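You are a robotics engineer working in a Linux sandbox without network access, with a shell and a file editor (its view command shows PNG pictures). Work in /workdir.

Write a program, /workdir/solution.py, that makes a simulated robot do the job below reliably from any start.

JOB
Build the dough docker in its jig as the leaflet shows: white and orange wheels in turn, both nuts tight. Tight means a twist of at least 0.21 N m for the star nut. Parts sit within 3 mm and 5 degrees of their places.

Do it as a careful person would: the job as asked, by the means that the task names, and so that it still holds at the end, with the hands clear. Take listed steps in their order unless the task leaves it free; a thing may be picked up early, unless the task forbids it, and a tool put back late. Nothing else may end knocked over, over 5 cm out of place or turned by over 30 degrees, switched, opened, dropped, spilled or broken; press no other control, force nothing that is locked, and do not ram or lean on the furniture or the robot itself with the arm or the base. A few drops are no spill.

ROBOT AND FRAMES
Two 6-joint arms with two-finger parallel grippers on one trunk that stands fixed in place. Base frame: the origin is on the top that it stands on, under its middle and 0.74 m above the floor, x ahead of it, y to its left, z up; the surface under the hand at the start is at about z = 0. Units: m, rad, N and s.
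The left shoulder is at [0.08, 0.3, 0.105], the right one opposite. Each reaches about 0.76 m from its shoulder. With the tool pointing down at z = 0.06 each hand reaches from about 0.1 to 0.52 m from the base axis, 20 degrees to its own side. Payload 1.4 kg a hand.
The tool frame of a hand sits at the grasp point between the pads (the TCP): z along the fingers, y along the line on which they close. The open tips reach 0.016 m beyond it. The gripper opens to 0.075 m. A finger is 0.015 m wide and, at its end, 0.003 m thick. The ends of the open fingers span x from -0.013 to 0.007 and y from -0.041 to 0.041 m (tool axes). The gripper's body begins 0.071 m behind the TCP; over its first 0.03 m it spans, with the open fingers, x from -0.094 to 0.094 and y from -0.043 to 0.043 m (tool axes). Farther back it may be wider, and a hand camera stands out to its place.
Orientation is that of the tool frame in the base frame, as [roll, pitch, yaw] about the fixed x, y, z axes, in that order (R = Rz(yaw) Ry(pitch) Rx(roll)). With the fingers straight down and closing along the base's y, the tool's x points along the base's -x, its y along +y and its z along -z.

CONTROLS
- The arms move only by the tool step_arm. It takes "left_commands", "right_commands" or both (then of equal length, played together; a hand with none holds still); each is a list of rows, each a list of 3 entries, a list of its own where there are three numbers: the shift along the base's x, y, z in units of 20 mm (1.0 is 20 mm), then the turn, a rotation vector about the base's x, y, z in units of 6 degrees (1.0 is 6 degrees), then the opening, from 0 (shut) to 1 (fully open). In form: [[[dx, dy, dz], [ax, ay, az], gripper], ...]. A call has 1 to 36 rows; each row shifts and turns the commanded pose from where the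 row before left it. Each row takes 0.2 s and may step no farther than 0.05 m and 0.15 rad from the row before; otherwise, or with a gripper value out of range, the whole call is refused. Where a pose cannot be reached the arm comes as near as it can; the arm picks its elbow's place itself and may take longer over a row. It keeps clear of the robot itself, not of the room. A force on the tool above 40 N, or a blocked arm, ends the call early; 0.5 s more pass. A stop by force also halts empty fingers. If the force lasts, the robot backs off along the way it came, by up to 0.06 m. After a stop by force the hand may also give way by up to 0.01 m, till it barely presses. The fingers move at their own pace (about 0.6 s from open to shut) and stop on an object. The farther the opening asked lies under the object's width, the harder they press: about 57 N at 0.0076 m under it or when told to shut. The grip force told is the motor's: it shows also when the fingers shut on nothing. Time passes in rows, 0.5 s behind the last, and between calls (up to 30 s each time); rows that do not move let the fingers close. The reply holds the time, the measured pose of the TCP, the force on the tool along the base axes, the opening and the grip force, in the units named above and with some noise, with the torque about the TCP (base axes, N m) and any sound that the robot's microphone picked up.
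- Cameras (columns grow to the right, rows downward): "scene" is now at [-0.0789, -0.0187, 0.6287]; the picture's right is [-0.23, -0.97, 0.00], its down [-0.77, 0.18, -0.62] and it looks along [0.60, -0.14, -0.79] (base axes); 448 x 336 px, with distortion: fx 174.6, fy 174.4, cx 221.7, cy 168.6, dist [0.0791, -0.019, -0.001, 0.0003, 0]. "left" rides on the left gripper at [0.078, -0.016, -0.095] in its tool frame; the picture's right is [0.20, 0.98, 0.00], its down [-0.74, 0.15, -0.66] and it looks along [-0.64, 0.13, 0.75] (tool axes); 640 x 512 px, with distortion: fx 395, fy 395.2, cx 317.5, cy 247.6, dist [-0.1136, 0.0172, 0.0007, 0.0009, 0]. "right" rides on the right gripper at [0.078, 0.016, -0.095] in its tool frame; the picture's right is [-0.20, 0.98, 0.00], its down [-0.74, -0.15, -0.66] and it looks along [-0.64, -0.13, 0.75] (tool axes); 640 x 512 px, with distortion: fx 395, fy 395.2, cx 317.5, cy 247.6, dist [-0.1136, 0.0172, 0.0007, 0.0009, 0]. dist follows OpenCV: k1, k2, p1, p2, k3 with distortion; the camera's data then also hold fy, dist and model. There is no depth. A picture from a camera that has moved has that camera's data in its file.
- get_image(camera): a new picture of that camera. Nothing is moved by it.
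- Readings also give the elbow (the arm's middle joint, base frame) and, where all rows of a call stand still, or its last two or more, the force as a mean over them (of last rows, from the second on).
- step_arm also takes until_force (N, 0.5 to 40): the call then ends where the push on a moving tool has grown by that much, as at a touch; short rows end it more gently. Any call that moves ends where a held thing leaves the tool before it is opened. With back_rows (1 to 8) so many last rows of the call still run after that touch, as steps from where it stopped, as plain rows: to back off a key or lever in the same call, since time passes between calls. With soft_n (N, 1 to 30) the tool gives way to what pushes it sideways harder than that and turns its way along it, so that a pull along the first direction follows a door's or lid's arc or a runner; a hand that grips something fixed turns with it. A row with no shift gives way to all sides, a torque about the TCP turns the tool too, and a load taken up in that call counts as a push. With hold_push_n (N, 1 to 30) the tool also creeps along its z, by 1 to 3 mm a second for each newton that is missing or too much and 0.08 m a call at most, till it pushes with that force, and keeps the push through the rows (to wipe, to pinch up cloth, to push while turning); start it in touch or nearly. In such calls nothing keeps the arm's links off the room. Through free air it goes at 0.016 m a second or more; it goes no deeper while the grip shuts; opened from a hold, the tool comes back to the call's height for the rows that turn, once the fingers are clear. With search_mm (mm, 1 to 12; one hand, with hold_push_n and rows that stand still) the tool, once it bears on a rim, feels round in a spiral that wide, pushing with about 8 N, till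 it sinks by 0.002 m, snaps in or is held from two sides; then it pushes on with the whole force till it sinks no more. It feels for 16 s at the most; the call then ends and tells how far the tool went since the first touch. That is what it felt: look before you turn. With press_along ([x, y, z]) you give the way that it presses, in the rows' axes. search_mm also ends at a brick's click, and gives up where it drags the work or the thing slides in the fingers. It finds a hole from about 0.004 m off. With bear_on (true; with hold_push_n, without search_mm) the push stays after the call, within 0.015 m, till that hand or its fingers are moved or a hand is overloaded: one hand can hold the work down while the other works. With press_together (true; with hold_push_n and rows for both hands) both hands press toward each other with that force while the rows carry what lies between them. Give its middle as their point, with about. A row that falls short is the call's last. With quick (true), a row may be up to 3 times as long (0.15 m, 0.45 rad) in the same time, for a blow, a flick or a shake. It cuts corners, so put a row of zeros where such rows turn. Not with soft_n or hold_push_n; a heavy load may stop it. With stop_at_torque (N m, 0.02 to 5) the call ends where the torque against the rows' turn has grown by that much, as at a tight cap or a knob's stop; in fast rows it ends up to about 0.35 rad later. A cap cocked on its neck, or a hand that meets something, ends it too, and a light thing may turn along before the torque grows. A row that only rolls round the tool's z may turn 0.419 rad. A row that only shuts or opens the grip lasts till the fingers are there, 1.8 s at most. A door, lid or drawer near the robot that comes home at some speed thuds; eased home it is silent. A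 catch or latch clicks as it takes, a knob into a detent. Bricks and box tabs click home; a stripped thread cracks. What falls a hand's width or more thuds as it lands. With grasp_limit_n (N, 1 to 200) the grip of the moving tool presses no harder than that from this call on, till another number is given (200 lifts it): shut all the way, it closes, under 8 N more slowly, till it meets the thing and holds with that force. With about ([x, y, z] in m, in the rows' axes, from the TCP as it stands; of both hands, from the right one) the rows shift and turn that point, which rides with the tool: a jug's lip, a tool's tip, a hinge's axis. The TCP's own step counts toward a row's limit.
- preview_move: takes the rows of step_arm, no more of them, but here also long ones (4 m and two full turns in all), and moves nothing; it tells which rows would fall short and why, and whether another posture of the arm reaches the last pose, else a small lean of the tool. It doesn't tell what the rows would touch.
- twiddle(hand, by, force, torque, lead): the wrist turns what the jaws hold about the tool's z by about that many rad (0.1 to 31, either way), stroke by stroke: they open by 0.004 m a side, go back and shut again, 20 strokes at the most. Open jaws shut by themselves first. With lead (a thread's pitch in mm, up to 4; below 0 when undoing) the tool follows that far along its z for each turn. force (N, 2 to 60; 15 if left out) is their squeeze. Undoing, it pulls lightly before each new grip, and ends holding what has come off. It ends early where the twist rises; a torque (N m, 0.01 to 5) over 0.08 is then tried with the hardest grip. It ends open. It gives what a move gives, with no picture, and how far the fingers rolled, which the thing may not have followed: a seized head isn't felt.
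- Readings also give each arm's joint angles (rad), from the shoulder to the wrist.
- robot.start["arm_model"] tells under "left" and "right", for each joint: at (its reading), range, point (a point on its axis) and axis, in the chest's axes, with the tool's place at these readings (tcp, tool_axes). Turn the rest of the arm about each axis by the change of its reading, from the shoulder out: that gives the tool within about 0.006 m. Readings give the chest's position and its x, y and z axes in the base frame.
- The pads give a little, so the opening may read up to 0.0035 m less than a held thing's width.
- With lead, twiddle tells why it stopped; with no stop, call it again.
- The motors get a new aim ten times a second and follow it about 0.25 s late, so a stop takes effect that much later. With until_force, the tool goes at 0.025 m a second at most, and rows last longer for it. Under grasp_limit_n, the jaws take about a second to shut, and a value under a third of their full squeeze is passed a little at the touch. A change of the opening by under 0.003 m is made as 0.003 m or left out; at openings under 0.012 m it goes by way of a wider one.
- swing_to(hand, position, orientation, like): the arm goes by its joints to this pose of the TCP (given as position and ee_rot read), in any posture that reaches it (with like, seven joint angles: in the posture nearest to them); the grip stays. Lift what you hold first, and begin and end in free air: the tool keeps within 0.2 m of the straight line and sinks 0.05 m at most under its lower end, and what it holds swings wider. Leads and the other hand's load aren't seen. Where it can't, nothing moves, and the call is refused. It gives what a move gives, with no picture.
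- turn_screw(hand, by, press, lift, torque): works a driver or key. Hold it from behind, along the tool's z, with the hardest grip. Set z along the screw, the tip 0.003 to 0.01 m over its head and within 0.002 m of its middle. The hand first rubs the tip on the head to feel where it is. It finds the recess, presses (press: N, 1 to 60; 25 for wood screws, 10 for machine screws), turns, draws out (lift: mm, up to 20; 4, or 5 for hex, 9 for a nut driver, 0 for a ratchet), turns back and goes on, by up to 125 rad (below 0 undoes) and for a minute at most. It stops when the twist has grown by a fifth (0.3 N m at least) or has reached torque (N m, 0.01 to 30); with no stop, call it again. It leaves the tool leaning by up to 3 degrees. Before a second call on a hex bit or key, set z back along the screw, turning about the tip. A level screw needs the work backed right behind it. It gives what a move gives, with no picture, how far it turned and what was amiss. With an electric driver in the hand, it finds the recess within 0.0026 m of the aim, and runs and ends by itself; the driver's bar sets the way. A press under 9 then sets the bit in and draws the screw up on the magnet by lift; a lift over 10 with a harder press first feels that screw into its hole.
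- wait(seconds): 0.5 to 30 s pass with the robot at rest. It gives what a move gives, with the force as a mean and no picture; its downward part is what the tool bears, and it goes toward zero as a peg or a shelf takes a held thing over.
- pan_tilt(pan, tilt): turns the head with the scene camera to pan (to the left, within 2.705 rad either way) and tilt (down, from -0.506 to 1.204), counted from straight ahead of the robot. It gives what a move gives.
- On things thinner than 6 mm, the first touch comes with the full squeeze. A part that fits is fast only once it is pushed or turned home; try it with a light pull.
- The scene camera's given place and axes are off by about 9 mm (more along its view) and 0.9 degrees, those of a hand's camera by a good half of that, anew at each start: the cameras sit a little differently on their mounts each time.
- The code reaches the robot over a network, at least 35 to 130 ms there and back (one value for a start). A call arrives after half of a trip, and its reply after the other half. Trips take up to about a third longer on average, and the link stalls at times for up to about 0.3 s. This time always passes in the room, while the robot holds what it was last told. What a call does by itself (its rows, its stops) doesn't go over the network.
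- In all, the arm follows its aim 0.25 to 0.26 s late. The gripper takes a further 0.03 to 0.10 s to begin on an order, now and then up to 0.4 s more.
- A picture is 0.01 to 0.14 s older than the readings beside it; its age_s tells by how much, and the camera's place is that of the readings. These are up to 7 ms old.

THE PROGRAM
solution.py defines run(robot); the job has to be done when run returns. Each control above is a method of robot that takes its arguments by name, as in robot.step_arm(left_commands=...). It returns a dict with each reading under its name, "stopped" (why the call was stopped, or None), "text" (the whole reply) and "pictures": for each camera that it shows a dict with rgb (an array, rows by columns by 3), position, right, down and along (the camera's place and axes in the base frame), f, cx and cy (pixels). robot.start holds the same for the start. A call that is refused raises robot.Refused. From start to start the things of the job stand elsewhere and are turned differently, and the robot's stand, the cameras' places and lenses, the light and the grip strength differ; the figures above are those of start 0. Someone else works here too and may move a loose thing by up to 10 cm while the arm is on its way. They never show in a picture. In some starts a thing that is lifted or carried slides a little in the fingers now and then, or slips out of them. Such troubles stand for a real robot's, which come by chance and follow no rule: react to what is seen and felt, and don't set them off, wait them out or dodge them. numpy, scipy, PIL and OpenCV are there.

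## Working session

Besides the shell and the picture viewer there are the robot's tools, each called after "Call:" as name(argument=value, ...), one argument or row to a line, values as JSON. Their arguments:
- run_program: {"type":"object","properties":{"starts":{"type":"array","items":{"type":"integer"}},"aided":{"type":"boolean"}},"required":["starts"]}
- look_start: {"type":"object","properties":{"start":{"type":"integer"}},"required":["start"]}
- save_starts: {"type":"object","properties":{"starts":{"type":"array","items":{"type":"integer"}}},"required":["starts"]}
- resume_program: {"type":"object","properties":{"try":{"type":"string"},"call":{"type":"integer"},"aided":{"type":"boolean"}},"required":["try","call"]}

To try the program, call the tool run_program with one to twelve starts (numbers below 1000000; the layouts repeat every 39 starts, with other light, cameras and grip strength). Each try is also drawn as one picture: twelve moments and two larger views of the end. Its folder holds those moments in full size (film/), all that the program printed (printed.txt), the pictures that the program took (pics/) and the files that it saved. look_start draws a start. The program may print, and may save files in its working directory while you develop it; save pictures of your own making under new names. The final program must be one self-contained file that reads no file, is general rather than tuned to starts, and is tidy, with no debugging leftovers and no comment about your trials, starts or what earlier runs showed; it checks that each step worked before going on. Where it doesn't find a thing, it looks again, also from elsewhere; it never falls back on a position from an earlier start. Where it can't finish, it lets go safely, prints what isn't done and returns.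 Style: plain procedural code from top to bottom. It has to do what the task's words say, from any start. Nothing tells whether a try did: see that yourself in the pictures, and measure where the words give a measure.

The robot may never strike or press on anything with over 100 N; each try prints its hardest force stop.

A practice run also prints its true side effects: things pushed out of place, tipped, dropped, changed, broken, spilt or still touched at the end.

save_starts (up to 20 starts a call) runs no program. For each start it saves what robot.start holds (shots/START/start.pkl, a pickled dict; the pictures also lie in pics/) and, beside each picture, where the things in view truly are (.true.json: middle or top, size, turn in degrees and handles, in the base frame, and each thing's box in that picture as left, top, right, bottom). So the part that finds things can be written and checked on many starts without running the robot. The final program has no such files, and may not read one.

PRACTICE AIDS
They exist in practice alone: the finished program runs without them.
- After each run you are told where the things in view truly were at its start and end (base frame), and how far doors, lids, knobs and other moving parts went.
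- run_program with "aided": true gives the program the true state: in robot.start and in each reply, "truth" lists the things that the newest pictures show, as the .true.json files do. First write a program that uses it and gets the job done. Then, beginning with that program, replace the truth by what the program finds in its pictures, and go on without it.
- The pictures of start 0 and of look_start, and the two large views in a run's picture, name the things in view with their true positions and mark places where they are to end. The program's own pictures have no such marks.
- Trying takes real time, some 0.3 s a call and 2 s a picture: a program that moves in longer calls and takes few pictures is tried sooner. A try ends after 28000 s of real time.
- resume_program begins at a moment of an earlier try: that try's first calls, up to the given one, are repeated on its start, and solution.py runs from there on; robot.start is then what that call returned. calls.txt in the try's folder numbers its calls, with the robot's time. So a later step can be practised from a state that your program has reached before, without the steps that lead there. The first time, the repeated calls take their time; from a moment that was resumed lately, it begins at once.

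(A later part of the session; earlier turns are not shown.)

```bash
cd /workdir && cat src/a_kin.py src/b_shapes.py src/c_motion.py
```

```text
from itertools import combinations

import numpy as np
import cv2
from scipy.spatial import ConvexHull
from scipy.spatial.transform import Rotation

DEG = np.pi / 180
X, Y, Z = np.eye(3)
HANDS = ("left", "right")

# ---------------------------------------------------------------- kinematics
# Joint angles are counted about +z, +y, +y, +y, +z, +x from the pose in which the upper arm
# stands upright and the tool points ahead. A pose is a 4 x 4 matrix, lengths are in metres.

BASE = {"left": np.array([0.06, 0.3, 0.0]), "right": np.array([0.06, -0.3, 0.0])}
SIGNS = {"left": np.array([-1, 1, 1, 1, 1, -1]), "right": np.array([1, 1, 1, 1, -1, 1])}
AXES = np.array([Z, Y, Y, Y, Z, X])
LINKS = np.array([[0, 0, 0], [0.02, 0, 0.105], [0, 0, 0.264], [0.245, 0, 0.06], [0.074, 0, 0], [0, 0, 0]])
WRIST = np.array([-0.044, 0, -0.1663])
TOOL_AT_ZERO = np.array([-Z, Y, X]).T
LOW = np.array([-2.58, -1.536, -1.535, -1.536, -1.535, -2.059])
HIGH = np.array([2.58, 2.059, 1.483, 1.536, 1.535, 2.059])
# How an arm differs from its readings. Rows: joint offsets, flex per N m, play toward the side of the load,
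# shift and turn of the camera, the same of the foot. Calibration starts from what is usual for this type of arm.
ERROR_UNITS = np.array([[DEG] * 6] * 3 + [[0.001] * 3 + [DEG] * 3] * 2)
USUAL_ERRORS = ERROR_UNITS * [[0, 0.33, 0, 0, 0, 0], [0, -0.04, -0.06, -0.3, -0.22, -0.2], [0, -0.07, 0, -0.1, -0.21, -0.05],
                              [0, 0, 0, 0, 0, 0], [0, 0, -1.4, 0, -1.14, 0]]
ERROR_SPREAD = ERROR_UNITS * [[0.6, 0.5, 0.5, 2, 2, 2], [0.01, 0.015, 0.03, 0.08, 0.1, 0.1], [0.03] * 6,
                              [4, 4, 4, 0.4, 0.4, 0.4], [9, 3, 1.2, 0.2, 0.45, 0.01]]
ERRORS = {hand: USUAL_ERRORS.copy() for hand in HANDS}


def turn(axis, angle):
    """Rotation matrices about a unit axis, for one angle or an array of them."""
    k = np.cross(np.eye(3), axis)
    angle = np.asarray(angle, float)[..., None, None]
    return np.eye(3) + np.sin(angle) * k + (1 - np.cos(angle)) * (k @ k)


def pose(position=(0, 0, 0), rotation=np.eye(3)):
    position, rotation = np.asarray(position, float), np.asarray(rotation, float)
    out = np.zeros(np.broadcast_shapes(position.shape[:-1], rotation.shape[:-2]) + (4, 4))
    out[..., :3, :3], out[..., :3, 3], out[..., 3, 3] = rotation, position, 1
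    return out


def inverse(t):
    back = np.swapaxes(t[..., :3, :3], -1, -2)
    return pose(-(back @ t[..., :3, 3:])[..., 0], back)


def apply(t, points):
    return np.asarray(points, float) @ np.swapaxes(t[..., :3, :3], -1, -2) + t[..., None, :3, 3].reshape(
        t.shape[:-2] + (1,) * (np.ndim(points) > 1) + (3,))


def rotvec(rotation):
    return Rotation.from_matrix(rotation).as_rotvec()


def rotmat(vector):
    return Rotation.from_rotvec(vector).as_matrix()


def nudged(t, step):
    """A pose shifted and turned in its own axes by the six numbers of `step`."""
    return t @ pose(step[:3], rotmat(step[3:]))


def difference(t, other):
    between = inverse(t) @ other
    return np.concatenate([between[..., :3, 3], rotvec(between[..., :3, :3])], -1)


def gap(t, other):
    """The level distance between two poses."""
    return np.linalg.norm(t[..., :2, 3] - other[..., :2, 3], axis=-1)


def foot(hand, as_read):
    """Where an arm stands: truly, or as the robot's readings take it."""
    return pose(BASE[hand]) if as_read else nudged(pose(BASE[hand]), ERRORS[hand][4])


def chain(hand, q, as_read=False):
    """Tool pose, joint places and joint axes for joint angles of shape (..., 6)."""
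    q, base = np.asarray(q, float), foot(hand, as_read)
    rotation, place, places, axes = base[:3, :3], base[:3, 3] + np.zeros(q.shape[:-1] + (3,)), [], []
    for i in range(6):
        place = place + rotation @ LINKS[i]
        rotation = rotation @ turn(AXES[i], q[..., i])
        places.append(place)
        axes.append(rotation @ AXES[i])
    rotation = rotation @ TOOL_AT_ZERO
    return pose(place - rotation @ WRIST, rotation), np.stack(places, -2), np.stack(axes, -2)


def forward(hand, q, as_read=False):
    return chain(hand, q, as_read)[0]


def backward(hand, tool, as_read=False):
    """Joint angles (elbow up) for tool poses; NaN where the arm is too short."""
    tool = inverse(foot(hand, as_read)) @ tool
    wrist = tool[..., :3, 3] + tool[..., :3, :3] @ WRIST
    q1 = np.arctan2(wrist[..., 1], wrist[..., 0])
    m = turn(Z, -q1) @ tool[..., :3, :3] @ TOOL_AT_ZERO.T
    pitch = np.arctan2(-m[..., 2, 0], m[..., 0, 0])
    q5 = np.arcsin(np.clip(m[..., 1, 0], -1, 1))
    q6 = np.arctan2(-m[..., 1, 2], m[..., 1, 1])
    ahead = np.hypot(wrist[..., 0], wrist[..., 1]) - LINKS[1, 0] - LINKS[4, 0] * np.cos(pitch)
    up = wrist[..., 2] - LINKS[1, 2] + LINKS[4, 0] * np.sin(pitch)
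    upper, fore = LINKS[2, 2], np.linalg.norm(LINKS[3])
    cosine = (ahead ** 2 + up ** 2 - upper ** 2 - fore ** 2) / (2 * upper * fore)
    bend = np.arccos(np.where(np.abs(cosine) < 1, cosine, np.nan))
    q2 = np.arctan2(ahead, up) - np.arctan2(fore * np.sin(bend), upper + fore * np.cos(bend))
    q3 = bend - np.arctan2(LINKS[3, 0], LINKS[3, 2])
    return np.stack([q1, q2, q3, pitch - q2 - q3, q5, q6], -1)


def joint_margin(hand, q):
    """How far the joints are from their stops, from a straight elbow and from a wrist with two axes in line."""
    motors = q - ERRORS[hand][0]
    margins = [(motors - LOW).min(-1), (HIGH - motors).min(-1), (q[..., 2] + 1.2) / 2, 1.35 - np.abs(motors[..., 4])]
    return np.nan_to_num(np.min(margins, axis=0), nan=-9)


def read_pose(reply, hand):
    return pose(reply[hand + "_position"], Rotation.from_euler("xyz", reply[hand + "_ee_rot"]).as_matrix())


def read_joints(reply, hand):
    return SIGNS[hand] * (np.delete(reply[hand + "_joint angles"], 2) - [0, 0, np.pi / 2, 0, np.pi / 2, 0])


# ---------------------------------------------------------------- shapes of the things
# A shape is a union of convex solids, each given by its corners in millimetres. It holds their
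# planes, points along their edges (for fitting to pictures) and points on their skin.

def box(xs, ys, zs):
    return np.array([(x, y, z) for x in xs for y in ys for z in zs], float)


def lathe(*profile, sides=24):
    """Corners of a round solid about z from (radius, height) pairs."""
    angle = np.arange(sides) * 2 * np.pi / sides
    around = np.c_[np.cos(angle), np.sin(angle), 0 * angle] * (1 + 3.6 / sides ** 2)
    return np.vstack([radius * around + height * Z for radius, height in profile])


def along_x(corners, height):
    return corners[:, [2, 0, 1]] + height * Z


def edge_points(a, b, normal, other_normal, spacing):
    """Rows of point, direction, both face normals and whether the edge is sharp."""
    length = np.linalg.norm(b - a)
    n = max(1, round(length / spacing))
    return [np.r_[a + (b - a) * (i + 0.5) / n, (b - a) / length, normal, other_normal, abs(normal @ other_normal) < 0.5]
            for i in range(n)]


def shape(*solids, holes=(), spacing=3.0):
    """`holes` are further outlines on faces that look up. One that is given several times counts for more in a fit."""
    planes, edges, skin = [], [], []
    for corners in solids:
        hull = ConvexHull(corners)
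        planes.append(np.unique(hull.equations.round(6), axis=0))
        for face, (triangle, neighbours) in enumerate(zip(corners[hull.simplices], hull.neighbors)):
            normal = hull.equations[face, :3]
            for k, other in enumerate(neighbours):
                if other > face and normal @ hull.equations[other, :3] < 0.9999:
                    edges += edge_points(*np.delete(triangle, k, 0), normal, hull.equations[other, :3], spacing)
            n = int(np.ptp(triangle, axis=0).max() / 3) + 1
            i, j = np.tril_indices(n + 1)
            skin.append(np.c_[n - i, i - j, j] @ triangle / n)
    for outline in holes:
        for a, b in zip(outline, np.roll(outline, 1, 0)):
            edges += edge_points(a, b, Z, Z, 3.0)
    edges, corners = np.array(edges), np.vstack(solids) / 1000
    edges[:, 12] += (edges[:, 6:9] == edges[:, 9:12]).all(1)
    edges[:, :3] /= 1000
    return {"planes": np.vstack(planes) * [1, 1, 1, 0.001], "starts": np.cumsum([0] + [len(p) for p in planes[:-1]]),
            "edges": edges, "skin": thinned(np.vstack([corners, np.vstack(skin) / 1000]), 0.003),
            "solids": [solid / 1000 for solid in solids],
            "middle": (corners.min(0) + corners.max(0)) / 2, "half": np.ptp(corners, axis=0) / 2}


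def thinned(points, spacing):
    return points[np.sort(np.unique((points / spacing).round(), axis=0, return_index=True)[1])]


def square(x, z, side):
    return np.array([[-1, -1, 0], [1, -1, 0], [1, 1, 0], [-1, 1, 0]]) * side / 2 + [x, 0, z]


def star(radius, z):
    angle = np.arange(36) * 10 * DEG
    return np.c_[np.cos(angle), np.sin(angle), 0 * angle] * (radius - 0.85 * np.cos(6 * angle))[:, None] + z * Z


def finger_slabs(side, width):
    """One finger in the tool frame, from its tip up."""
    # z, far edge in x, pad and back in y
    levels = [(14.75, -5.2, 0.13, 2.8), (1.1, -17.5, 0.12, 5.3), (-12.4, -29.8, 0.96, 7.6), (-36, -51, 2.36, 17.4),
              (-60, -85, 5, 25)]
    cuts = [(np.array([(5.7, pad, z), (5.7, back, z), (far, pad, z), (far, pad + 2.8, z)]) + width / 2 * Y) * [1, side, 1]
            for z, far, pad, back in levels]
    return [np.vstack(pair) for pair in zip(cuts, cuts[1:])]


POCKETS = (-0.0585, -0.0035)
LONG = ("bolt", "handle")
SHAPES = {
    "jig": shape(box((-98.3, 98.3), (-47.9, 47.9), (0, 17.4)), box((73.2, 88.8), (-19.7, 19.7), (17, 70)),
                 box((73.2, 88.8), (-19.7, -12.5), (69, 89.6)), box((73.2, 88.8), (12.5, 19.7), (69, 89.6)),
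                 holes=[square(1000 * x, 17.4, 15.1) for x in POCKETS]
                 + [lathe((3.9, 18.8), sides=10) + [x, y, 0] for x in (-85.5, 85.5) for y in (-36.05, 36.05)], spacing=5),
    "rack": shape(box((-85, 85), (-34, 34), (0, 24)), holes=[square(x, 24, 17.4) for x in (-60, -15)], spacing=5),
    "bolt": shape(box((-7, 7), (-7, 7), (0, 8)), lathe((4, 8), (4, 135.2), sides=16),
                  lathe((3.9, 135.2), (3.9, 149), (3, 150), sides=16), holes=[square(0, 8, 14)] * 4, spacing=7),
    "thread": shape(lathe((3.9, 135.2), (3.9, 149), (3, 150), sides=16), holes=[lathe((3, 150), sides=16)], spacing=1.5),
    "side arm": shape(box((-40.9, 40.9), (-11.95, 11.95), (0, 8)),
                      holes=[lathe((4.6, 8), sides=12) + [x, 0, 0] for x in (-27.5, 27.5)]),
    "wheel": shape(lathe((14.2, 0), (15, 0.8), (15, 21.2), (14.2, 22)),
                   *[along_x(lathe((2.75, 14), (1.35, 27.7), (0.6, 28.5), sides=8), 11) @ turn(Z, i * 36 * DEG).T
                     for i in range(10)], holes=[lathe((5.7, 22), sides=12)]),
    "handle": shape(lathe((8.8, 0), (8.8, 112)), along_x(lathe((6.4, 8), (6.4, 31), sides=16), 56),
                    along_x(lathe((6.4, 29.5), (10.8, 42), (10.8, 115), (7.3, 120.5), sides=16), 56)),
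    "nut": shape(np.vstack([star(15.13, 6.5), star(15.13, 14.8), star(14, 16)]), lathe((8, 0), (8, 7.5), sides=12),
                 holes=[lathe((3.9, 16), sides=10)]),
}
FINGERS = {side: shape(*finger_slabs(side, 0)) for side in (-1, 1)}
PALM = shape(box((-94, 10), (-50, 50), (-100, -59)), spacing=8)


def gripper(width):
    """The gripper's shapes with their poses in the tool frame."""
    return [(FINGERS[side], pose(side * width / 2 * Y)) for side in (-1, 1)] + [(PALM, np.eye(4))]


def distance_to(model, points):
    """Signed distance (a slight underestimate near corners) of points given in the shape's frame."""
    heights = points @ model["planes"][:, :3].T + model["planes"][:, 3]
    return np.maximum.reduceat(heights, model["starts"], -1).min(-1)


def hidden(model, eye, points, margin):
    """Which points the shape, grown by the margin, hides from the eye."""
    at_eye = model["planes"][:, :3] @ eye + model["planes"][:, 3] - margin
    at_point = points @ model["planes"][:, :3].T + model["planes"][:, 3] - margin
    crossing = at_eye / (at_eye - at_point + 1e-12)
    enter = np.where(at_eye > 0, np.where(at_point > 0, 2, crossing), 0)
    leave = np.where((at_eye <= 0) & (at_point > 0), crossing, 1)
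    return (np.maximum.reduceat(enter, model["starts"], 1) < np.minimum.reduceat(leave, model["starts"], 1)).any(1)


# ---------------------------------------------------------------- moving the soft arms
# A link stands at motor angle + offset + flex and play under gravity + backlash. A motor stops short of
# its command by a friction lag, which is learned for both directions and fed forward.

ARM = {hand: {"slack": np.zeros(6), "lag": np.zeros((2, 6)), "grip": 1.0, "held": None, "tones": []} for hand in HANDS}
BACKLASH = np.array([0.16, 0.05, 0.02, 0.03, 0.04, 0.04]) * DEG
FRICTION = np.array([0.46, 0.5, 0.5, 1.2, 0.92, 0.75]) * DEG
STIFFNESS = np.array([80, 80, 80, 10, 10, 10])  # N m per rad


def gravity_torque(hand, q):
    tool, places, axes = chain(hand, q)
    masses = ((0.9, 1, places[..., 2, :]), (0.7, 2, places[..., 3, :]), (0.6, 3, places[..., 4, :]),
              (0.8, 5, apply(tool, [-0.03, 0, -0.1])))
    return sum(9.8 * mass * (np.arange(6) <= last) * np.cross(axes, where[..., None, :] - places)[..., 2]
               for mass, last, where in masses)


def error_causes(hand, q):
    """The factors of the first three rows of an arm's errors."""
    torque = gravity_torque(hand, q)
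    return np.stack([np.ones_like(torque), torque, np.tanh(torque / 0.15)], -2)


def link_errors(hand, q, slack):
    return (ERRORS[hand][:3] * error_causes(hand, q)).sum(-2) + BACKLASH * slack


def friction_lag(hand, q, way):
    """How far commands must lead joints that move this way (+1, -1 or 0)."""
    load = gravity_torque(hand, q) * [0, 1, 1, 0, 0, 0] * DEG
    return way * (FRICTION + 0.105 * np.abs(load) + np.where(way > 0, *ARM[hand]["lag"])) + 0.03 * load


def joints(hand):
    """The links' true angles now."""
    arm = ARM[hand]
    return arm["motors"] + link_errors(hand, arm["motors"], arm["slack"])


def tool_pose(hand):
    return forward(hand, joints(hand))


def follow_motors(arm, motors):
    arm["slack"] = np.clip(arm["slack"] - (motors - arm["motors"]) / BACKLASH, -1, 1)
    arm["motors"] = motors


def take_readings(reply):
    for hand, arm in ARM.items():
        motors = backward(hand, read_pose(reply, hand), as_read=True)
        if not np.abs(motors - read_joints(reply, hand)).max() < DEG:
            motors = read_joints(reply, hand)
        arm.setdefault("motors", motors)
        follow_motors(arm, motors)
        arm["width"] = reply[hand + "_width"]
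        arm["reply"] = reply


def reset_command(robot, hand):
    """Sets the commanded pose to where the hand is, since it drifts from the sum of the rows."""
    arm, reply = ARM[hand], ARM[hand]["reply"]
    try:
        take_readings(robot.swing_to(hand=hand, position=reply[hand + "_position"], orientation=reply[hand + "_ee_rot"],
                                     like=reply[hand + "_joint angles"]))
        arm["command"] = read_pose(reply, hand)
    except robot.Refused:
        print("refused swing")  # DEV
        arm.setdefault("command", read_pose(reply, hand))


def play(robot, hand, commands):
    """Sends joint commands as rows. False if the robot cut them short."""
    arm, rows = ARM[hand], []
    for goal in forward(hand, np.clip(commands, LOW + 0.002, HIGH - 0.002), as_read=True):
        shift = goal[:3, 3] - arm["command"][:3, 3]
        spin = rotvec(goal[:3, :3] @ arm["command"][:3, :3].T)
        n = int(max(np.linalg.norm(shift) / 0.049, np.linalg.norm(spin) / 0.148)) + 1
        rows += [[(shift / n / 0.02).tolist(), (spin / n / (6 * DEG)).tolist(), float(arm["grip"])]] * n
        arm["command"] = goal
    for first in range(0, len(rows), 36):
        reply = robot.step_arm(**{hand + "_commands": rows[first:first + 36]})
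        arm["stopped"] = reply["stopped"]
        if reply["stopped"] or "out of reach" in reply["text"]:
            print("cut short:", reply["text"][:300], reply["text"][-300:])  # DEV
            take_readings(reply)
            del arm["command"]
            reset_command(robot, hand)
            return False
    arm["reply"] = reply
    return True


def follow(robot, hand, path, free=False, boost=0.0, torque=0.0):
    """Takes the links through a path of true joint angles, one per row. A move in `free` air teaches the lag."""
    arm = ARM[hand]
    path, start, before = np.atleast_2d(path), joints(hand), arm["motors"]
    way, rest = np.zeros_like(path), start.copy()
    for i, q in enumerate(path):
        moves = np.abs(q - rest) > 0.06 * DEG
        way[i] = np.where(moves, np.sign(q - rest), way[i - 1] if i else 0)
        rest[moves] = q[moves]
    motors = path - link_errors(hand, path - ERRORS[hand][0], np.where(way, -way, arm["slack"]))
    commands = motors + friction_lag(hand, motors, way) + boost * way + torque / STIFFNESS
    if not play(robot, hand, np.vstack([commands[0] - (path[0] - start), commands, commands[-1]])):
        return False
    for passed in motors[:-2]:
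        follow_motors(arm, passed)
    take_readings(arm["reply"])
    short = (motors[-1] - arm["motors"]) * way[-1] + boost
    moved = (arm["motors"] - before) * way[-1] > 0.3 * DEG
    arm["lag"] += 0.15 * free * moved * np.clip(short, -0.5 * DEG, 0.5 * DEG) * [way[-1] > 0, way[-1] < 0]
    return True


def joint_line(hand, start, goal, speed=0.035):
    """An eased straight line in joint space, with at most `speed` metres a row."""
    tools = forward(hand, np.linspace(start, goal, 9))
    length = max(np.linalg.norm(np.diff(tools[:, :3, 3], axis=0), axis=1).sum(), 0.3 * np.abs(goal - start).max())
    n = int(1.5 * length / speed) + 2
    share = np.linspace(0, 1, n + 1)[1:, None]
    return start + (goal - start) * share ** 2 * (3 - 2 * share)


def straight_line(hand, goal, speed, start=None):
    """Joint angles along a straight line of the tool, with at most `speed` metres a row."""
    start = tool_pose(hand) if start is None else start
    shift, spin = goal[:3, 3] - start[:3, 3], rotvec(goal[:3, :3] @ start[:3, :3].T)
    n = int(max(np.linalg.norm(shift), 0.15 * np.linalg.norm(spin)) / speed) + 1
    share = np.linspace(0, 1, n + 1)[1:, None]
    return backward(hand, pose(start[:3, 3] + share * shift, rotmat(share * spin) @ start[:3, :3]))


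def slide(robot, hand, goal, speed=0.008, free=False):
    path = straight_line(hand, goal, speed)
    return np.isfinite(path).all() and follow(robot, hand, path, free)


def press(robot, hand, goal, point, force, speed=0.002):
    """Like slide, while a point of the hand bears on something with this force."""
    path = straight_line(hand, goal, speed)
    tools, places, axes = chain(hand, path)
    torque = np.cross(axes, apply(tools, point)[:, None] - places) @ force
    return np.isfinite(path).all() and follow(robot, hand, path, torque=torque)


def sink(robot, hand, point, depth):
    """Lowers a point of the hand by about a depth, in such a way that what stops it is pressed straight down."""
    q = joints(hand)
    tool, places, axes = chain(hand, q)
    slopes = np.cross(axes, apply(tool, point) - places)[:, 2]
    step = slopes / STIFFNESS
    return follow(robot, hand, q - np.outer([0.5, 1], step * depth / (slopes @ step)))


def lift(robot, hand, height):
    """Raises the hand: straight up as far as the arm can, and from there by the shoulder."""
    tool = tool_pose(hand)
    line = straight_line(hand, pose(height * Z) @ tool, 0.008)
    able = int(np.cumprod(joint_margin(hand, line) > 0.02).sum())
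    path = np.vstack([joints(hand), line[:able]])
    step = height / len(line) / max(np.linalg.norm((tool[:3, 3] - BASE[hand])[:2]) - 0.02, 0.15)
    arc = path[-1] - np.outer(np.arange(1, len(line) - able + 1), step * np.eye(6)[1])
    return follow(robot, hand, np.vstack([path[1:], arc]), free=able == len(line))


def settle(robot, hand, goal, point=(0, 0, 0.012), tolerance=(0.6, 0.6, 0.8), tries=8):
    """Brings a point of the hand to where it is at the goal pose, to within so many millimetres.

    A sticking joint cannot make a tiny step, so each try moves only the joints that help most,
    and a wrist joint takes a run-up.
    """
    weights = np.r_[1000 / np.array(tolerance), [1 / (0.8 * DEG)] * 3]
    boosts = np.zeros((2, 6))
    reset_command(robot, hand)
    for attempt in range(tries + 1):
        q = joints(hand)
        tool, places, axes = chain(hand, q)
        here = apply(tool, point)
        miss = weights * np.r_[apply(goal, point) - here, rotvec(goal[:3, :3] @ tool[:3, :3].T)]
        if not 1.5 < miss @ miss < 1000 or attempt == tries:
            return miss @ miss < 6
        slopes = weights[:, None] * np.c_[np.cross(axes, here - places), axes].T
        best = (np.inf, None)
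        for choice in range(1, 64):
            used = choice >> np.arange(6) & 1
            step = np.linalg.lstsq(slopes * used, miss, rcond=None)[0] * used
            step[:3] = np.sign(step[:3]) * np.maximum(np.abs(step[:3]), 0.22 * DEG)
            cost = ((miss - slopes @ step) ** 2).sum() + ((slopes * used * 0.1 * DEG) ** 2).sum()
            best = min(best, (cost, step), key=lambda option: option[0])
        step = best[1] * min(1, 3 * DEG / (np.abs(best[1]).max() + 1e-9))
        run_up = np.sign(step) * (np.abs(step) < 0.35 * DEG) * (np.arange(6) > 2) * 0.6 * DEG
        path = [q + step - run_up] * 3 * int(run_up.any()) + [q + step - run_up / 2, q + step]
        if not follow(robot, hand, path, True, np.where(step > 0, *boosts)):
            return False
        short = (q + step - joints(hand)) * np.sign(step)
        boosts += 0.6 * np.clip(short, -0.3 * DEG, 0.3 * DEG) * [step > 0, step < 0]


def set_grip(robot, hand, width, force=200):
    """Opens the jaws to a width, or shuts them with at most this force."""
    ARM[hand]["grip"] = min(width / 0.075, 1.0)
    rows = {hand + "_commands": [[[0, 0, 0], [0, 0, 0], float(ARM[hand]["grip"])]]}
    take_readings(robot.step_arm(grasp_limit_n=force, **rows))
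    return ARM[hand]["width"]
```

Call:
run_program(
  starts=[180,235,240,251,187,117,163,270,271,272,273,274],
  aided=true,
)

```text
start 180: the program ran to its end; ended at 1674 s after 732 calls; force stops 0; side effects: none; picture: runs/038_start180/film.png
truly, at the start (base frame, m): long bolt middle [0.274, -0.164, 0.083], turned -85.0 degrees; side arm middle [0.329, -0.306, 0.004], turned 24.0 degrees; long bolt middle [0.319, -0.16, 0.083], turned -85.0 degrees; side arm middle [0.475, -0.125, 0.004], turned 48.0 degrees; pin wheel middle [0.24, 0.128, 0.011], turned 80.0 degrees; pin wheel middle [0.078, 0.102, 0.011], turned 5.0 degrees; pin wheel middle [0.38, 0.267, 0.011], turned 29.0 degrees; pin wheel middle [0.428, 0.138, 0.011], turned -60.0 degrees; pin wheel middle [0.164, 0.132, 0.011], turned -89.0 degrees; docker handle middle [0.431, -0.152, 0.078], turned -86.0 degrees; star nut middle [0.066, -0.137, 0.008], turned -84.0 degrees; star nut middle [0.202, -0.014, 0.008], turned 25.0 degrees; hopper middle [0.39, -0.415, 0.023], turned -90.0 degrees; bolt rack middle [0.334, -0.159, 0.035], turned -85.0 degrees; burr housing middle [0.27, -0.4, 0.019], turned -90.0 degrees; bridge middle [0.48, -0.485, 0.005], turned -90.0 degrees
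truly, at the end (base frame, m): long bolt middle [0.315, 0.03, 0.085], turned -90.0 degrees; side arm middle [0.343, 0.029, 0.022], turned 1.0 degrees; long bolt middle [0.37, 0.03, 0.085], turned -90.0 degrees; side arm middle [0.342, 0.03, 0.141], turned 1.0 degrees; pin wheel middle [0.315, 0.03, 0.081], turned 35.0 degrees; pin wheel middle [0.314, 0.03, 0.103], turned -107.0 degrees; pin wheel middle [0.315, 0.029, 0.037], turned -33.0 degrees; pin wheel middle [0.314, 0.029, 0.059], turned -145.0 degrees; pin wheel middle [0.314, 0.029, 0.125], turned 1.0 degrees; docker handle middle [0.426, 0.03, 0.082], turned -91.0 degrees; star nut middle [0.315, 0.03, 0.162], turned 120.0 degrees; star nut middle [0.37, 0.03, 0.161], turned 62.0 degrees; burr housing middle [0.27, -0.4, 0.019], turned -90.0 degrees; flour bin middle [0.276, -0.505, 0.023], turned -90.0 degrees; hopper middle [0.39, -0.415, 0.023], turned -90.0 degrees; thumb nut middle [0.38, -0.52, 0.007], turned -90.0 degrees
left 0
calls 732 sim 1673 real 1706 cpu 155 MB 400

start 235: the program ran to its end; ended at 1786 s after 852 calls; force stops 0; side effects: none; picture: runs/038_start235/film.png
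truly, at the start (base frame, m): long bolt middle [0.265, -0.205, 0.083], turned -90.0 degrees; side arm middle [0.234, 0.02, 0.004], turned -61.0 degrees; long bolt middle [0.31, -0.205, 0.083], turned -90.0 degrees; side arm middle [0.267, -0.081, 0.004], turned 28.0 degrees; pin wheel middle [0.164, 0.191, 0.011], turned -109.0 degrees; pin wheel middle [0.421, 0.327, 0.011], turned 100.0 degrees; pin wheel middle [0.366, 0.154, 0.011], turned 117.0 degrees; pin wheel middle [0.458, 0.19, 0.011], turned 4.0 degrees; docker handle middle [0.422, -0.205, 0.078], turned -90.0 degrees; star nut middle [0.454, -0.084, 0.008], turned 141.0 degrees; star nut middle [0.524, -0.291, 0.008], turned 97.0 degrees; hopper middle [0.39, -0.415, 0.023], turned -90.0 degrees; bolt rack middle [0.325, -0.205, 0.035], turned -90.0 degrees; burr housing middle [0.27, -0.4, 0.019], turned -90.0 degrees; bridge middle [0.48, -0.485, 0.005], turned -90.0 degrees; thumb nut middle [0.38, -0.52, 0.007], turned -90.0 degrees
truly, at the end (base frame, m): long bolt middle [0.315, 0.03, 0.085], turned -90.0 degrees; side arm middle [0.342, 0.03, 0.141], turned 1.0 degrees; side arm middle [0.342, 0.03, 0.022], turned 0.0 degrees; pin wheel middle [0.315, 0.029, 0.125], turned 145.0 degrees; pin wheel middle [0.314, 0.029, 0.103], turned -143.0 degrees; pin wheel middle [0.315, 0.029, 0.037], turned 37.0 degrees; pin wheel middle [0.315, 0.029, 0.059], turned 73.0 degrees; pin wheel middle [0.315, 0.029, 0.081], turned -35.0 degrees; docker handle middle [0.426, 0.03, 0.082], turned -90.0 degrees; star nut middle [0.37, 0.03, 0.161], turned 121.0 degrees; star nut middle [0.315, 0.03, 0.162], turned 120.0 degrees; burr housing middle [0.27, -0.4, 0.019], turned -90.0 degrees; flour bin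 middle [0.276, -0.505, 0.023], turned -90.0 degrees; hopper middle [0.39, -0.415, 0.023], turned -90.0 degrees; thumb nut middle [0.38, -0.52, 0.007], turned -90.0 degrees; bolt rack middle [0.326, -0.205, 0.035], turned -90.0 degrees
left 0
calls 852 sim 1786 real 2096 cpu 183 MB 342

start 240: the program ran to its end; ended at 1309 s after 593 calls; force stops 0; side effects: none; picture: runs/038_start240/film.png
truly, at the start (base frame, m): long bolt middle [0.21, 0.066, 0.083], turned -80.0 degrees; side arm middle [0.358, 0.248, 0.004], turned -2.0 degrees; long bolt middle [0.254, 0.074, 0.083], turned -80.0 degrees; side arm middle [0.406, 0.419, 0.004], turned -2.0 degrees; pin wheel middle [0.181, 0.581, 0.011], turned 66.0 degrees; pin wheel middle [0.259, 0.192, 0.011], turned -112.0 degrees; pin wheel middle [0.427, 0.5, 0.011], turned -23.0 degrees; pin wheel middle [0.243, 0.454, 0.011], turned 128.0 degrees; pin wheel middle [0.336, 0.621, 0.011], turned 169.0 degrees; star nut middle [0.348, 0.496, 0.008], turned 171.0 degrees; star nut middle [0.432, 0.157, 0.008], turned -63.0 degrees; thumb nut middle [0.38, -0.22, 0.007], turned -90.0 degrees; bridge middle [0.48, -0.185, 0.005], turned -90.0 degrees; flour bin middle [0.276, -0.205, 0.023], turned -90.0 degrees; dough docker leaflet middle [0.59, 0.371, 0.133], turned -86.0 degrees; hopper middle [0.39, -0.115, 0.023], turned -90.0 degrees
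truly, at the end (base frame, m): long bolt middle [0.37, 0.33, 0.085], turned 0.0 degrees; side arm middle [0.342, 0.33, 0.141], turned 0.0 degrees; long bolt middle [0.315, 0.33, 0.085], turned -90.0 degrees; side arm middle [0.342, 0.33, 0.022], turned -1.0 degrees; pin wheel middle [0.315, 0.33, 0.081], turned -36.0 degrees; pin wheel middle [0.314, 0.33, 0.103], turned -142.0 degrees; pin wheel middle [0.314, 0.33, 0.125], turned -34.0 degrees; pin wheel middle [0.315, 0.331, 0.059], turned 146.0 degrees; pin wheel middle [0.315, 0.331, 0.037], turned 71.0 degrees; docker handle middle [0.425, 0.33, 0.082], turned -90.0 degrees; star nut middle [0.37, 0.33, 0.162], turned 120.0 degrees; star nut middle [0.315, 0.33, 0.161], turned -59.0 degrees; ring burr middle [0.318, -0.56, 0.012], turned -90.0 degrees; spindle middle [0.415, -0.622, 0.081], turned -90.0 degrees; spindle holder middle [0.415, -0.622, 0.015], turned -90.0 degrees; dough docker leaflet middle [0.59, 0.371, 0.133], turned -86.0 degrees
left 0
calls 593 sim 1309 real 1423 cpu 134 MB 321

start 251: the program ran to its end; ended at 1278 s after 597 calls; force stops 0; side effects: none; picture: runs/038_start251/film.png
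truly, at the start (base frame, m): long bolt middle [0.247, 0.068, 0.083], turned -79.0 degrees; side arm middle [0.215, 0.232, 0.004], turned 168.0 degrees; long bolt middle [0.292, 0.077, 0.083], turned -79.0 degrees; side arm middle [0.534, 0.023, 0.004], turned -2.0 degrees; pin wheel middle [0.243, 0.455, 0.011], turned 21.0 degrees; pin wheel middle [0.34, 0.471, 0.011], turned -97.0 degrees; pin wheel middle [0.373, 0.598, 0.011], turned 108.0 degrees; pin wheel middle [0.405, 0.206, 0.011], turned 28.0 degrees; pin wheel middle [0.434, 0.51, 0.011], turned -27.0 degrees; docker handle middle [0.402, 0.098, 0.078], turned -79.0 degrees; star nut middle [0.488, 0.217, 0.008], turned -116.0 degrees; star nut middle [0.296, 0.22, 0.008], turned -73.0 degrees; thumb nut middle [0.38, -0.22, 0.007], turned -90.0 degrees; bridge middle [0.48, -0.185, 0.005], turned -90.0 degrees; hopper middle [0.39, -0.115, 0.023], turned -90.0 degrees; grain mill leaflet middle [0.634, -0.35, 0.133], turned -90.0 degrees
truly, at the end (base frame, m): long bolt middle [0.37, 0.33, 0.085], turned 0.0 degrees; side arm middle [0.343, 0.33, 0.022], turned 179.0 degrees; long bolt middle [0.315, 0.33, 0.085], turned -91.0 degrees; side arm middle [0.342, 0.33, 0.141], turned 0.0 degrees; pin wheel middle [0.315, 0.33, 0.081], turned -37.0 degrees; pin wheel middle [0.315, 0.33, 0.103], turned -108.0 degrees; pin wheel middle [0.315, 0.33, 0.125], turned 37.0 degrees; pin wheel middle [0.315, 0.33, 0.059], turned 36.0 degrees; pin wheel middle [0.314, 0.33, 0.037], turned -73.0 degrees; docker handle middle [0.425, 0.33, 0.082], turned -90.0 degrees; star nut middle [0.315, 0.33, 0.161], turned -119.0 degrees; star nut middle [0.369, 0.33, 0.162], turned -120.0 degrees; ring burr middle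 [0.318, -0.56, 0.012], turned -90.0 degrees; spindle middle [0.415, -0.622, 0.081], turned -90.0 degrees; spindle holder middle [0.415, -0.622, 0.015], turned -90.0 degrees; burr housing middle [0.27, -0.1, 0.019], turned -90.0 degrees
left 0
calls 597 sim 1278 real 1421 cpu 143 MB 318

start 187: the program ran to its end; ended at 2070 s after 994 calls; force stops 0; side effects: none; picture: runs/038_start187/film.png
truly, at the start (base frame, m): long bolt middle [0.206, -0.163, 0.083], turned -105.0 degrees; side arm middle [0.37, -0.284, 0.004], turned 167.0 degrees; long bolt middle [0.249, -0.175, 0.083], turned -105.0 degrees; side arm middle [0.468, -0.082, 0.004], turned -101.0 degrees; pin wheel middle [0.263, 0.18, 0.011], turned 65.0 degrees; pin wheel middle [0.2, 0.093, 0.011], turned -89.0 degrees; pin wheel middle [0.477, 0.292, 0.011], turned -52.0 degrees; pin wheel middle [0.177, 0.013, 0.011], turned -3.0 degrees; pin wheel middle [0.289, 0.302, 0.011], turned 71.0 degrees; docker handle middle [0.358, -0.203, 0.078], turned -105.0 degrees; star nut middle [0.331, -0.088, 0.008], turned -97.0 degrees; star nut middle [0.347, 0.219, 0.008], turned -88.0 degrees; hopper middle [0.39, -0.415, 0.023], turned -90.0 degrees; bolt rack middle [0.264, -0.178, 0.035], turned -105.0 degrees; bridge middle [0.48, -0.485, 0.005], turned -90.0 degrees; thumb nut middle [0.38, -0.52, 0.007], turned -90.0 degrees
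truly, at the end (base frame, m): side arm middle [0.342, 0.031, 0.022], turned 180.0 degrees; long bolt middle [0.315, 0.03, 0.085], turned -90.0 degrees; side arm middle [0.343, 0.031, 0.141], turned 179.0 degrees; pin wheel middle [0.315, 0.03, 0.081], turned -36.0 degrees; pin wheel middle [0.315, 0.031, 0.059], turned -145.0 degrees; pin wheel middle [0.315, 0.031, 0.037], turned -108.0 degrees; pin wheel middle [0.315, 0.031, 0.103], turned -72.0 degrees; pin wheel middle [0.315, 0.031, 0.125], turned -36.0 degrees; docker handle middle [0.425, 0.031, 0.082], turned -89.0 degrees; star nut middle [0.315, 0.03, 0.161], turned -119.0 degrees; star nut middle [0.37, 0.03, 0.162], turned -59.0 degrees; burr housing middle [0.27, -0.4, 0.019], turned -90.0 degrees; flour bin middle [0.276, -0.505, 0.023], turned -90.0 degrees; hopper middle [0.39, -0.415, 0.023], turned -90.0 degrees; thumb nut middle [0.38, -0.52, 0.007], turned -90.0 degrees; bolt rack middle [0.265, -0.179, 0.035], turned -105.0 degrees
left 0
calls 994 sim 2070 real 2063 cpu 178 MB 393

start 117: the program ran to its end; ended at 1414 s after 633 calls; force stops 0; side effects: none; picture: runs/038_start117/film.png
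truly, at the start (base frame, m): long bolt middle [0.287, -0.371, 0.083], turned -80.0 degrees; side arm middle [0.336, -0.178, 0.004], turned -81.0 degrees; long bolt middle [0.331, -0.363, 0.083], turned -80.0 degrees; side arm middle [0.277, -0.198, 0.004], turned 106.0 degrees; pin wheel middle [0.202, 0.065, 0.011], turned 21.0 degrees; pin wheel middle [0.307, 0.049, 0.011], turned 106.0 degrees; pin wheel middle [0.401, 0.057, 0.011], turned -79.0 degrees; pin wheel middle [0.421, 0.217, 0.011], turned -129.0 degrees; pin wheel middle [0.312, 0.189, 0.011], turned 168.0 degrees; docker handle middle [0.441, -0.342, 0.078], turned -80.0 degrees; star nut middle [0.204, -0.242, 0.008], turned -34.0 degrees; star nut middle [0.497, -0.263, 0.008], turned 146.0 degrees; bolt rack middle [0.346, -0.36, 0.035], turned -80.0 degrees; dough docker leaflet middle [0.588, 0.04, 0.133], turned -91.0 degrees; hopper middle [0.39, -0.515, 0.023], turned -90.0 degrees; burr housing middle [0.27, -0.5, 0.019], turned -90.0 degrees
truly, at the end (base frame, m): long bolt middle [0.315, -0.07, 0.085], turned 0.0 degrees; side arm middle [0.342, -0.071, 0.141], turned -180.0 degrees; long bolt middle [0.37, -0.07, 0.085], turned 0.0 degrees; side arm middle [0.342, -0.071, 0.022], turned 0.0 degrees; pin wheel middle [0.315, -0.07, 0.037], turned 1.0 degrees; pin wheel middle [0.315, -0.07, 0.059], turned 109.0 degrees; pin wheel middle [0.315, -0.07, 0.081], turned -71.0 degrees; pin wheel middle [0.315, -0.07, 0.103], turned 144.0 degrees; pin wheel middle [0.315, -0.07, 0.125], turned 144.0 degrees; docker handle middle [0.425, -0.07, 0.082], turned -90.0 degrees; star nut middle [0.315, -0.07, 0.162], turned 60.0 degrees; star nut middle [0.37, -0.07, 0.161], turned -180.0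 degrees; burr housing middle [0.27, -0.5, 0.019], turned -90.0 degrees; bolt rack middle [0.346, -0.36, 0.035], turned -80.0 degrees; hopper middle [0.39, -0.515, 0.023], turned -90.0 degrees; flour bin middle [0.276, -0.605, 0.023], turned -90.0 degrees
left 0
calls 633 sim 1414 real 1510 cpu 137 MB 332

start 163: the program ran to its end; ended at 1169 s after 564 calls; force stops 0; side effects: none; picture: runs/038_start163/film.png
truly, at the start (base frame, m): long bolt middle [0.146, 0.155, 0.083], turned -117.0 degrees; side arm middle [0.358, 0.205, 0.004], turned -114.0 degrees; long bolt middle [0.186, 0.135, 0.083], turned -117.0 degrees; side arm middle [0.459, 0.173, 0.004], turned 141.0 degrees; pin wheel middle [0.395, 0.613, 0.011], turned -82.0 degrees; pin wheel middle [0.165, 0.4, 0.011], turned 51.0 degrees; pin wheel middle [0.231, 0.308, 0.011], turned -163.0 degrees; pin wheel middle [0.285, 0.478, 0.011], turned 63.0 degrees; pin wheel middle [0.453, 0.517, 0.011], turned -39.0 degrees; docker handle middle [0.286, 0.083, 0.078], turned -117.0 degrees; star nut middle [0.249, 0.237, 0.008], turned -69.0 degrees; star nut middle [0.485, -0.017, 0.008], turned -9.0 degrees; thumb nut middle [0.38, -0.22, 0.007], turned -90.0 degrees; bridge middle [0.48, -0.185, 0.005], turned -90.0 degrees; hopper middle [0.39, -0.115, 0.023], turned -90.0 degrees; grain mill leaflet middle [0.634, -0.35, 0.133], turned -90.0 degrees
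truly, at the end (base frame, m): long bolt middle [0.315, 0.33, 0.085], turned -90.0 degrees; side arm middle [0.342, 0.33, 0.141], turned 180.0 degrees; long bolt middle [0.37, 0.33, 0.085], turned -90.0 degrees; side arm middle [0.342, 0.33, 0.022], turned 180.0 degrees; pin wheel middle [0.315, 0.33, 0.081], turned -145.0 degrees; pin wheel middle [0.314, 0.33, 0.103], turned -72.0 degrees; pin wheel middle [0.314, 0.33, 0.125], turned -110.0 degrees; pin wheel middle [0.315, 0.33, 0.059], turned -1.0 degrees; pin wheel middle [0.315, 0.33, 0.037], turned -73.0 degrees; docker handle middle [0.425, 0.33, 0.082], turned -90.0 degrees; star nut middle [0.315, 0.33, 0.162], turned 61.0 degrees; star nut middle [0.37, 0.33, 0.161], turned 3.0 degrees; ring burr middle [0.318, -0.56, 0.012], turned -90.0 degrees; spindle middle [0.415, -0.622, 0.081], turned -90.0 degrees; flour bin middle [0.276, -0.205, 0.023], turned -90.0 degrees; thumb nut middle [0.38, -0.22, 0.007], turned -90.0 degrees
left 0
calls 564 sim 1169 real 1313 cpu 118 MB 368

start 270: the program ran to its end; ended at 1469 s after 687 calls; force stops 0; side effects: none; picture: runs/038_start270/film.png
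truly, at the start (base frame, m): long bolt middle [0.171, 0.081, 0.083], turned -93.0 degrees; side arm middle [0.377, 0.201, 0.004], turned -174.0 degrees; long bolt middle [0.216, 0.079, 0.083], turned -93.0 degrees; side arm middle [0.211, 0.197, 0.004], turned 91.0 degrees; pin wheel middle [0.286, 0.687, 0.011], turned 131.0 degrees; pin wheel middle [0.185, 0.581, 0.011], turned 153.0 degrees; pin wheel middle [0.337, 0.51, 0.011], turned -170.0 degrees; pin wheel middle [0.189, 0.437, 0.011], turned -54.0 degrees; pin wheel middle [0.445, 0.519, 0.011], turned 73.0 degrees; docker handle middle [0.328, 0.074, 0.078], turned -93.0 degrees; star nut middle [0.467, 0.031, 0.008], turned 5.0 degrees; star nut middle [0.275, 0.177, 0.008], turned -159.0 degrees; thumb nut middle [0.38, -0.22, 0.007], turned -90.0 degrees; bridge middle [0.48, -0.185, 0.005], turned -90.0 degrees; flour bin middle [0.276, -0.205, 0.023], turned -90.0 degrees; hopper middle [0.39, -0.115, 0.023], turned -90.0 degrees
truly, at the end (base frame, m): long bolt middle [0.315, 0.33, 0.085], turned 0.0 degrees; side arm middle [0.343, 0.33, 0.022], turned -180.0 degrees; long bolt middle [0.37, 0.33, 0.085], turned -90.0 degrees; side arm middle [0.342, 0.331, 0.141], turned -180.0 degrees; pin wheel middle [0.314, 0.33, 0.125], turned 36.0 degrees; pin wheel middle [0.315, 0.331, 0.059], turned 72.0 degrees; pin wheel middle [0.315, 0.331, 0.037], turned 144.0 degrees; pin wheel middle [0.314, 0.33, 0.103], turned -145.0 degrees; pin wheel middle [0.315, 0.33, 0.081], turned 34.0 degrees; docker handle middle [0.425, 0.331, 0.082], turned -90.0 degrees; star nut middle [0.315, 0.33, 0.162], turned 1.0 degrees; star nut middle [0.37, 0.33, 0.161], turned -119.0 degrees; ring burr middle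 [0.318, -0.56, 0.012], turned -90.0 degrees; flour bin middle [0.276, -0.205, 0.023], turned -90.0 degrees; spindle middle [0.415, -0.622, 0.081], turned -90.0 degrees; thumb nut middle [0.38, -0.22, 0.007], turned -90.0 degrees
left 0
calls 687 sim 1469 real 1499 cpu 167 MB 324

start 271: the program ran to its end; ended at 1160 s after 545 calls; force stops 0; side effects: none; picture: runs/038_start271/film.png
truly, at the start (base frame, m): long bolt middle [0.331, 0.204, 0.083], turned -115.0 degrees; side arm middle [0.434, 0.606, 0.004], turned 103.0 degrees; long bolt middle [0.372, 0.185, 0.083], turned -115.0 degrees; side arm middle [0.196, 0.14, 0.004], turned -104.0 degrees; pin wheel middle [0.136, 0.562, 0.011], turned -73.0 degrees; pin wheel middle [0.199, 0.691, 0.011], turned 156.0 degrees; pin wheel middle [0.292, 0.597, 0.011], turned 97.0 degrees; pin wheel middle [0.378, 0.515, 0.011], turned -174.0 degrees; pin wheel middle [0.207, 0.465, 0.011], turned 49.0 degrees; docker handle middle [0.474, 0.138, 0.078], turned -115.0 degrees; star nut middle [0.46, 0.518, 0.008], turned -77.0 degrees; star nut middle [0.153, 0.336, 0.008], turned -168.0 degrees; thumb nut middle [0.38, -0.12, 0.007], turned -90.0 degrees; ring burr middle [0.318, -0.46, 0.012], turned -90.0 degrees; grain mill leaflet middle [0.634, -0.25, 0.133], turned -90.0 degrees; spindle middle [0.415, -0.522, 0.081], turned -90.0 degrees
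truly, at the end (base frame, m): long bolt middle [0.315, 0.43, 0.085], turned -90.0 degrees; side arm middle [0.342, 0.431, 0.141], turned 0.0 degrees; long bolt middle [0.37, 0.43, 0.085], turned -90.0 degrees; side arm middle [0.343, 0.431, 0.022], turned -1.0 degrees; pin wheel middle [0.314, 0.43, 0.081], turned -145.0 degrees; pin wheel middle [0.314, 0.43, 0.059], turned 111.0 degrees; pin wheel middle [0.315, 0.431, 0.037], turned 70.0 degrees; pin wheel middle [0.314, 0.43, 0.103], turned -110.0 degrees; pin wheel middle [0.314, 0.43, 0.125], turned 0.0 degrees; docker handle middle [0.425, 0.431, 0.082], turned -90.0 degrees; star nut middle [0.315, 0.43, 0.162], turned 1.0 degrees; star nut middle [0.37, 0.43, 0.161], turned 180.0 degrees; spindle middle [0.415, -0.522, 0.081], turned -90.0 degrees; spindle holder middle [0.415, -0.522, 0.015], turned -90.0 degrees; sieve frame middle [0.33, -0.685, 0.02], turned -90.0 degrees; bolt rack middle [0.385, 0.179, 0.035], turned -115.0 degrees
left 0
calls 545 sim 1160 real 1266 cpu 114 MB 370

start 272: the program ran to its end; ended at 1144 s after 550 calls; force stops 0; side effects: none; picture: runs/038_start272/film.png
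truly, at the start (base frame, m): long bolt middle [0.244, 0.193, 0.083], turned -110.0 degrees; side arm middle [0.454, 0.24, 0.004], turned -70.0 degrees; long bolt middle [0.286, 0.178, 0.083], turned -110.0 degrees; side arm middle [0.19, 0.45, 0.004], turned 144.0 degrees; pin wheel middle [0.37, 0.688, 0.011], turned -87.0 degrees; pin wheel middle [0.457, 0.653, 0.011], turned 167.0 degrees; pin wheel middle [0.289, 0.682, 0.011], turned -159.0 degrees; pin wheel middle [0.31, 0.589, 0.011], turned -147.0 degrees; pin wheel middle [0.215, 0.57, 0.011], turned 76.0 degrees; docker handle middle [0.392, 0.141, 0.078], turned -110.0 degrees; star nut middle [0.463, 0.545, 0.008], turned 83.0 degrees; star nut middle [0.132, 0.353, 0.008], turned 15.0 degrees; thumb nut middle [0.38, -0.12, 0.007], turned -90.0 degrees; ring burr middle [0.318, -0.46, 0.012], turned -90.0 degrees; grain mill leaflet middle [0.634, -0.25, 0.133], turned -90.0 degrees; spindle middle [0.415, -0.522, 0.081], turned -90.0 degrees
truly, at the end (base frame, m): long bolt middle [0.315, 0.43, 0.085], turned 0.0 degrees; side arm middle [0.342, 0.43, 0.022], turned 0.0 degrees; long bolt middle [0.37, 0.43, 0.085], turned -90.0 degrees; side arm middle [0.342, 0.429, 0.141], turned -179.0 degrees; pin wheel middle [0.314, 0.429, 0.125], turned -111.0 degrees; pin wheel middle [0.314, 0.429, 0.103], turned 141.0 degrees; pin wheel middle [0.314, 0.429, 0.081], turned 142.0 degrees; pin wheel middle [0.314, 0.429, 0.059], turned -146.0 degrees; pin wheel middle [0.314, 0.429, 0.037], turned 36.0 degrees; docker handle middle [0.426, 0.43, 0.082], turned -90.0 degrees; star nut middle [0.37, 0.43, 0.161], turned 123.0 degrees; star nut middle [0.315, 0.43, 0.162], turned -179.0 degrees;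 spindle middle [0.415, -0.522, 0.081], turned -90.0 degrees; spindle holder middle [0.415, -0.522, 0.015], turned -90.0 degrees; bolt rack middle [0.3, 0.173, 0.035], turned -110.0 degrees; sieve frame middle [0.33, -0.685, 0.02], turned -90.0 degrees
left 0
calls 550 sim 1144 real 1212 cpu 100 MB 385

start 273: the program ran to its end; ended at 1428 s after 658 calls; force stops 0; side effects: none; picture: runs/038_start273/film.png
truly, at the start (base frame, m): long bolt middle [0.287, -0.371, 0.083], turned -80.0 degrees; side arm middle [0.336, -0.178, 0.004], turned -81.0 degrees; long bolt middle [0.331, -0.363, 0.083], turned -80.0 degrees; side arm middle [0.277, -0.198, 0.004], turned 106.0 degrees; pin wheel middle [0.202, 0.065, 0.011], turned 21.0 degrees; pin wheel middle [0.307, 0.049, 0.011], turned 106.0 degrees; pin wheel middle [0.401, 0.057, 0.011], turned -79.0 degrees; pin wheel middle [0.421, 0.217, 0.011], turned -129.0 degrees; pin wheel middle [0.312, 0.189, 0.011], turned 168.0 degrees; docker handle middle [0.441, -0.342, 0.078], turned -80.0 degrees; star nut middle [0.204, -0.242, 0.008], turned -34.0 degrees; star nut middle [0.497, -0.263, 0.008], turned 146.0 degrees; bolt rack middle [0.346, -0.36, 0.035], turned -80.0 degrees; dough docker leaflet middle [0.588, 0.04, 0.133], turned -91.0 degrees; hopper middle [0.39, -0.515, 0.023], turned -90.0 degrees; bridge middle [0.48, -0.585, 0.005], turned -90.0 degrees
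truly, at the end (base frame, m): long bolt middle [0.315, -0.07, 0.085], turned 0.0 degrees; side arm middle [0.342, -0.07, 0.141], turned -180.0 degrees; long bolt middle [0.37, -0.07, 0.085], turned 0.0 degrees; side arm middle [0.343, -0.07, 0.022], turned -1.0 degrees; pin wheel middle [0.315, -0.07, 0.037], turned -1.0 degrees; pin wheel middle [0.315, -0.071, 0.059], turned 144.0 degrees; pin wheel middle [0.315, -0.07, 0.081], turned -75.0 degrees; pin wheel middle [0.315, -0.071, 0.103], turned 144.0 degrees; pin wheel middle [0.315, -0.07, 0.125], turned 144.0 degrees; docker handle middle [0.425, -0.07, 0.082], turned -90.0 degrees; star nut middle [0.315, -0.07, 0.162], turned 60.0 degrees; star nut middle [0.37, -0.07, 0.161], turned -180.0 degrees; burr housing middle [0.27, -0.5, 0.019], turned -90.0 degrees; bolt rack middle [0.346, -0.36, 0.035], turned -80.0 degrees; hopper middle [0.39, -0.515, 0.023], turned -90.0 degrees; flour bin middle [0.276, -0.605, 0.023], turned -90.0 degrees
left 0
calls 658 sim 1428 real 1493 cpu 136 MB 368

start 274: the program ran to its end; ended at 1412 s after 659 calls; force stops 0; side effects: none; picture: runs/038_start274/film.png
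truly, at the start (base frame, m): long bolt middle [0.265, -0.205, 0.083], turned -90.0 degrees; side arm middle [0.234, 0.02, 0.004], turned -61.0 degrees; long bolt middle [0.31, -0.205, 0.083], turned -90.0 degrees; pin wheel middle [0.248, 0.207, 0.011], turned 95.0 degrees; pin wheel middle [0.164, 0.191, 0.011], turned -109.0 degrees; pin wheel middle [0.421, 0.327, 0.011], turned 100.0 degrees; pin wheel middle [0.366, 0.154, 0.011], turned 117.0 degrees; pin wheel middle [0.458, 0.19, 0.011], turned 4.0 degrees; docker handle middle [0.422, -0.205, 0.078], turned -90.0 degrees; star nut middle [0.454, -0.084, 0.008], turned 141.0 degrees; star nut middle [0.524, -0.291, 0.008], turned 97.0 degrees; hopper middle [0.39, -0.415, 0.023], turned -90.0 degrees; bolt rack middle [0.325, -0.205, 0.035], turned -90.0 degrees; burr housing middle [0.27, -0.4, 0.019], turned -90.0 degrees; bridge middle [0.48, -0.485, 0.005], turned -90.0 degrees; thumb nut middle [0.38, -0.52, 0.007], turned -90.0 degrees
truly, at the end (base frame, m): long bolt middle [0.315, 0.03, 0.085], turned -90.0 degrees; side arm middle [0.342, 0.03, 0.141], turned 1.0 degrees; side arm middle [0.343, 0.029, 0.022], turned 0.0 degrees; pin wheel middle [0.315, 0.029, 0.125], turned 144.0 degrees; pin wheel middle [0.314, 0.029, 0.103], turned -144.0 degrees; pin wheel middle [0.315, 0.03, 0.037], turned 35.0 degrees; pin wheel middle [0.315, 0.029, 0.059], turned 73.0 degrees; pin wheel middle [0.315, 0.029, 0.081], turned -33.0 degrees; docker handle middle [0.425, 0.03, 0.082], turned -90.0 degrees; star nut middle [0.37, 0.03, 0.161], turned 123.0 degrees; star nut middle [0.315, 0.03, 0.162], turned 120.0 degrees; burr housing middle [0.27, -0.4, 0.019], turned -90.0 degrees; flour bin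 middle [0.276, -0.505, 0.023], turned -90.0 degrees; hopper middle [0.39, -0.415, 0.023], turned -90.0 degrees; thumb nut middle [0.38, -0.52, 0.007], turned -90.0 degrees; bolt rack middle [0.325, -0.205, 0.035], turned -90.0 degrees
left 0
calls 659 sim 1412 real 1620 cpu 131 MB 394
```

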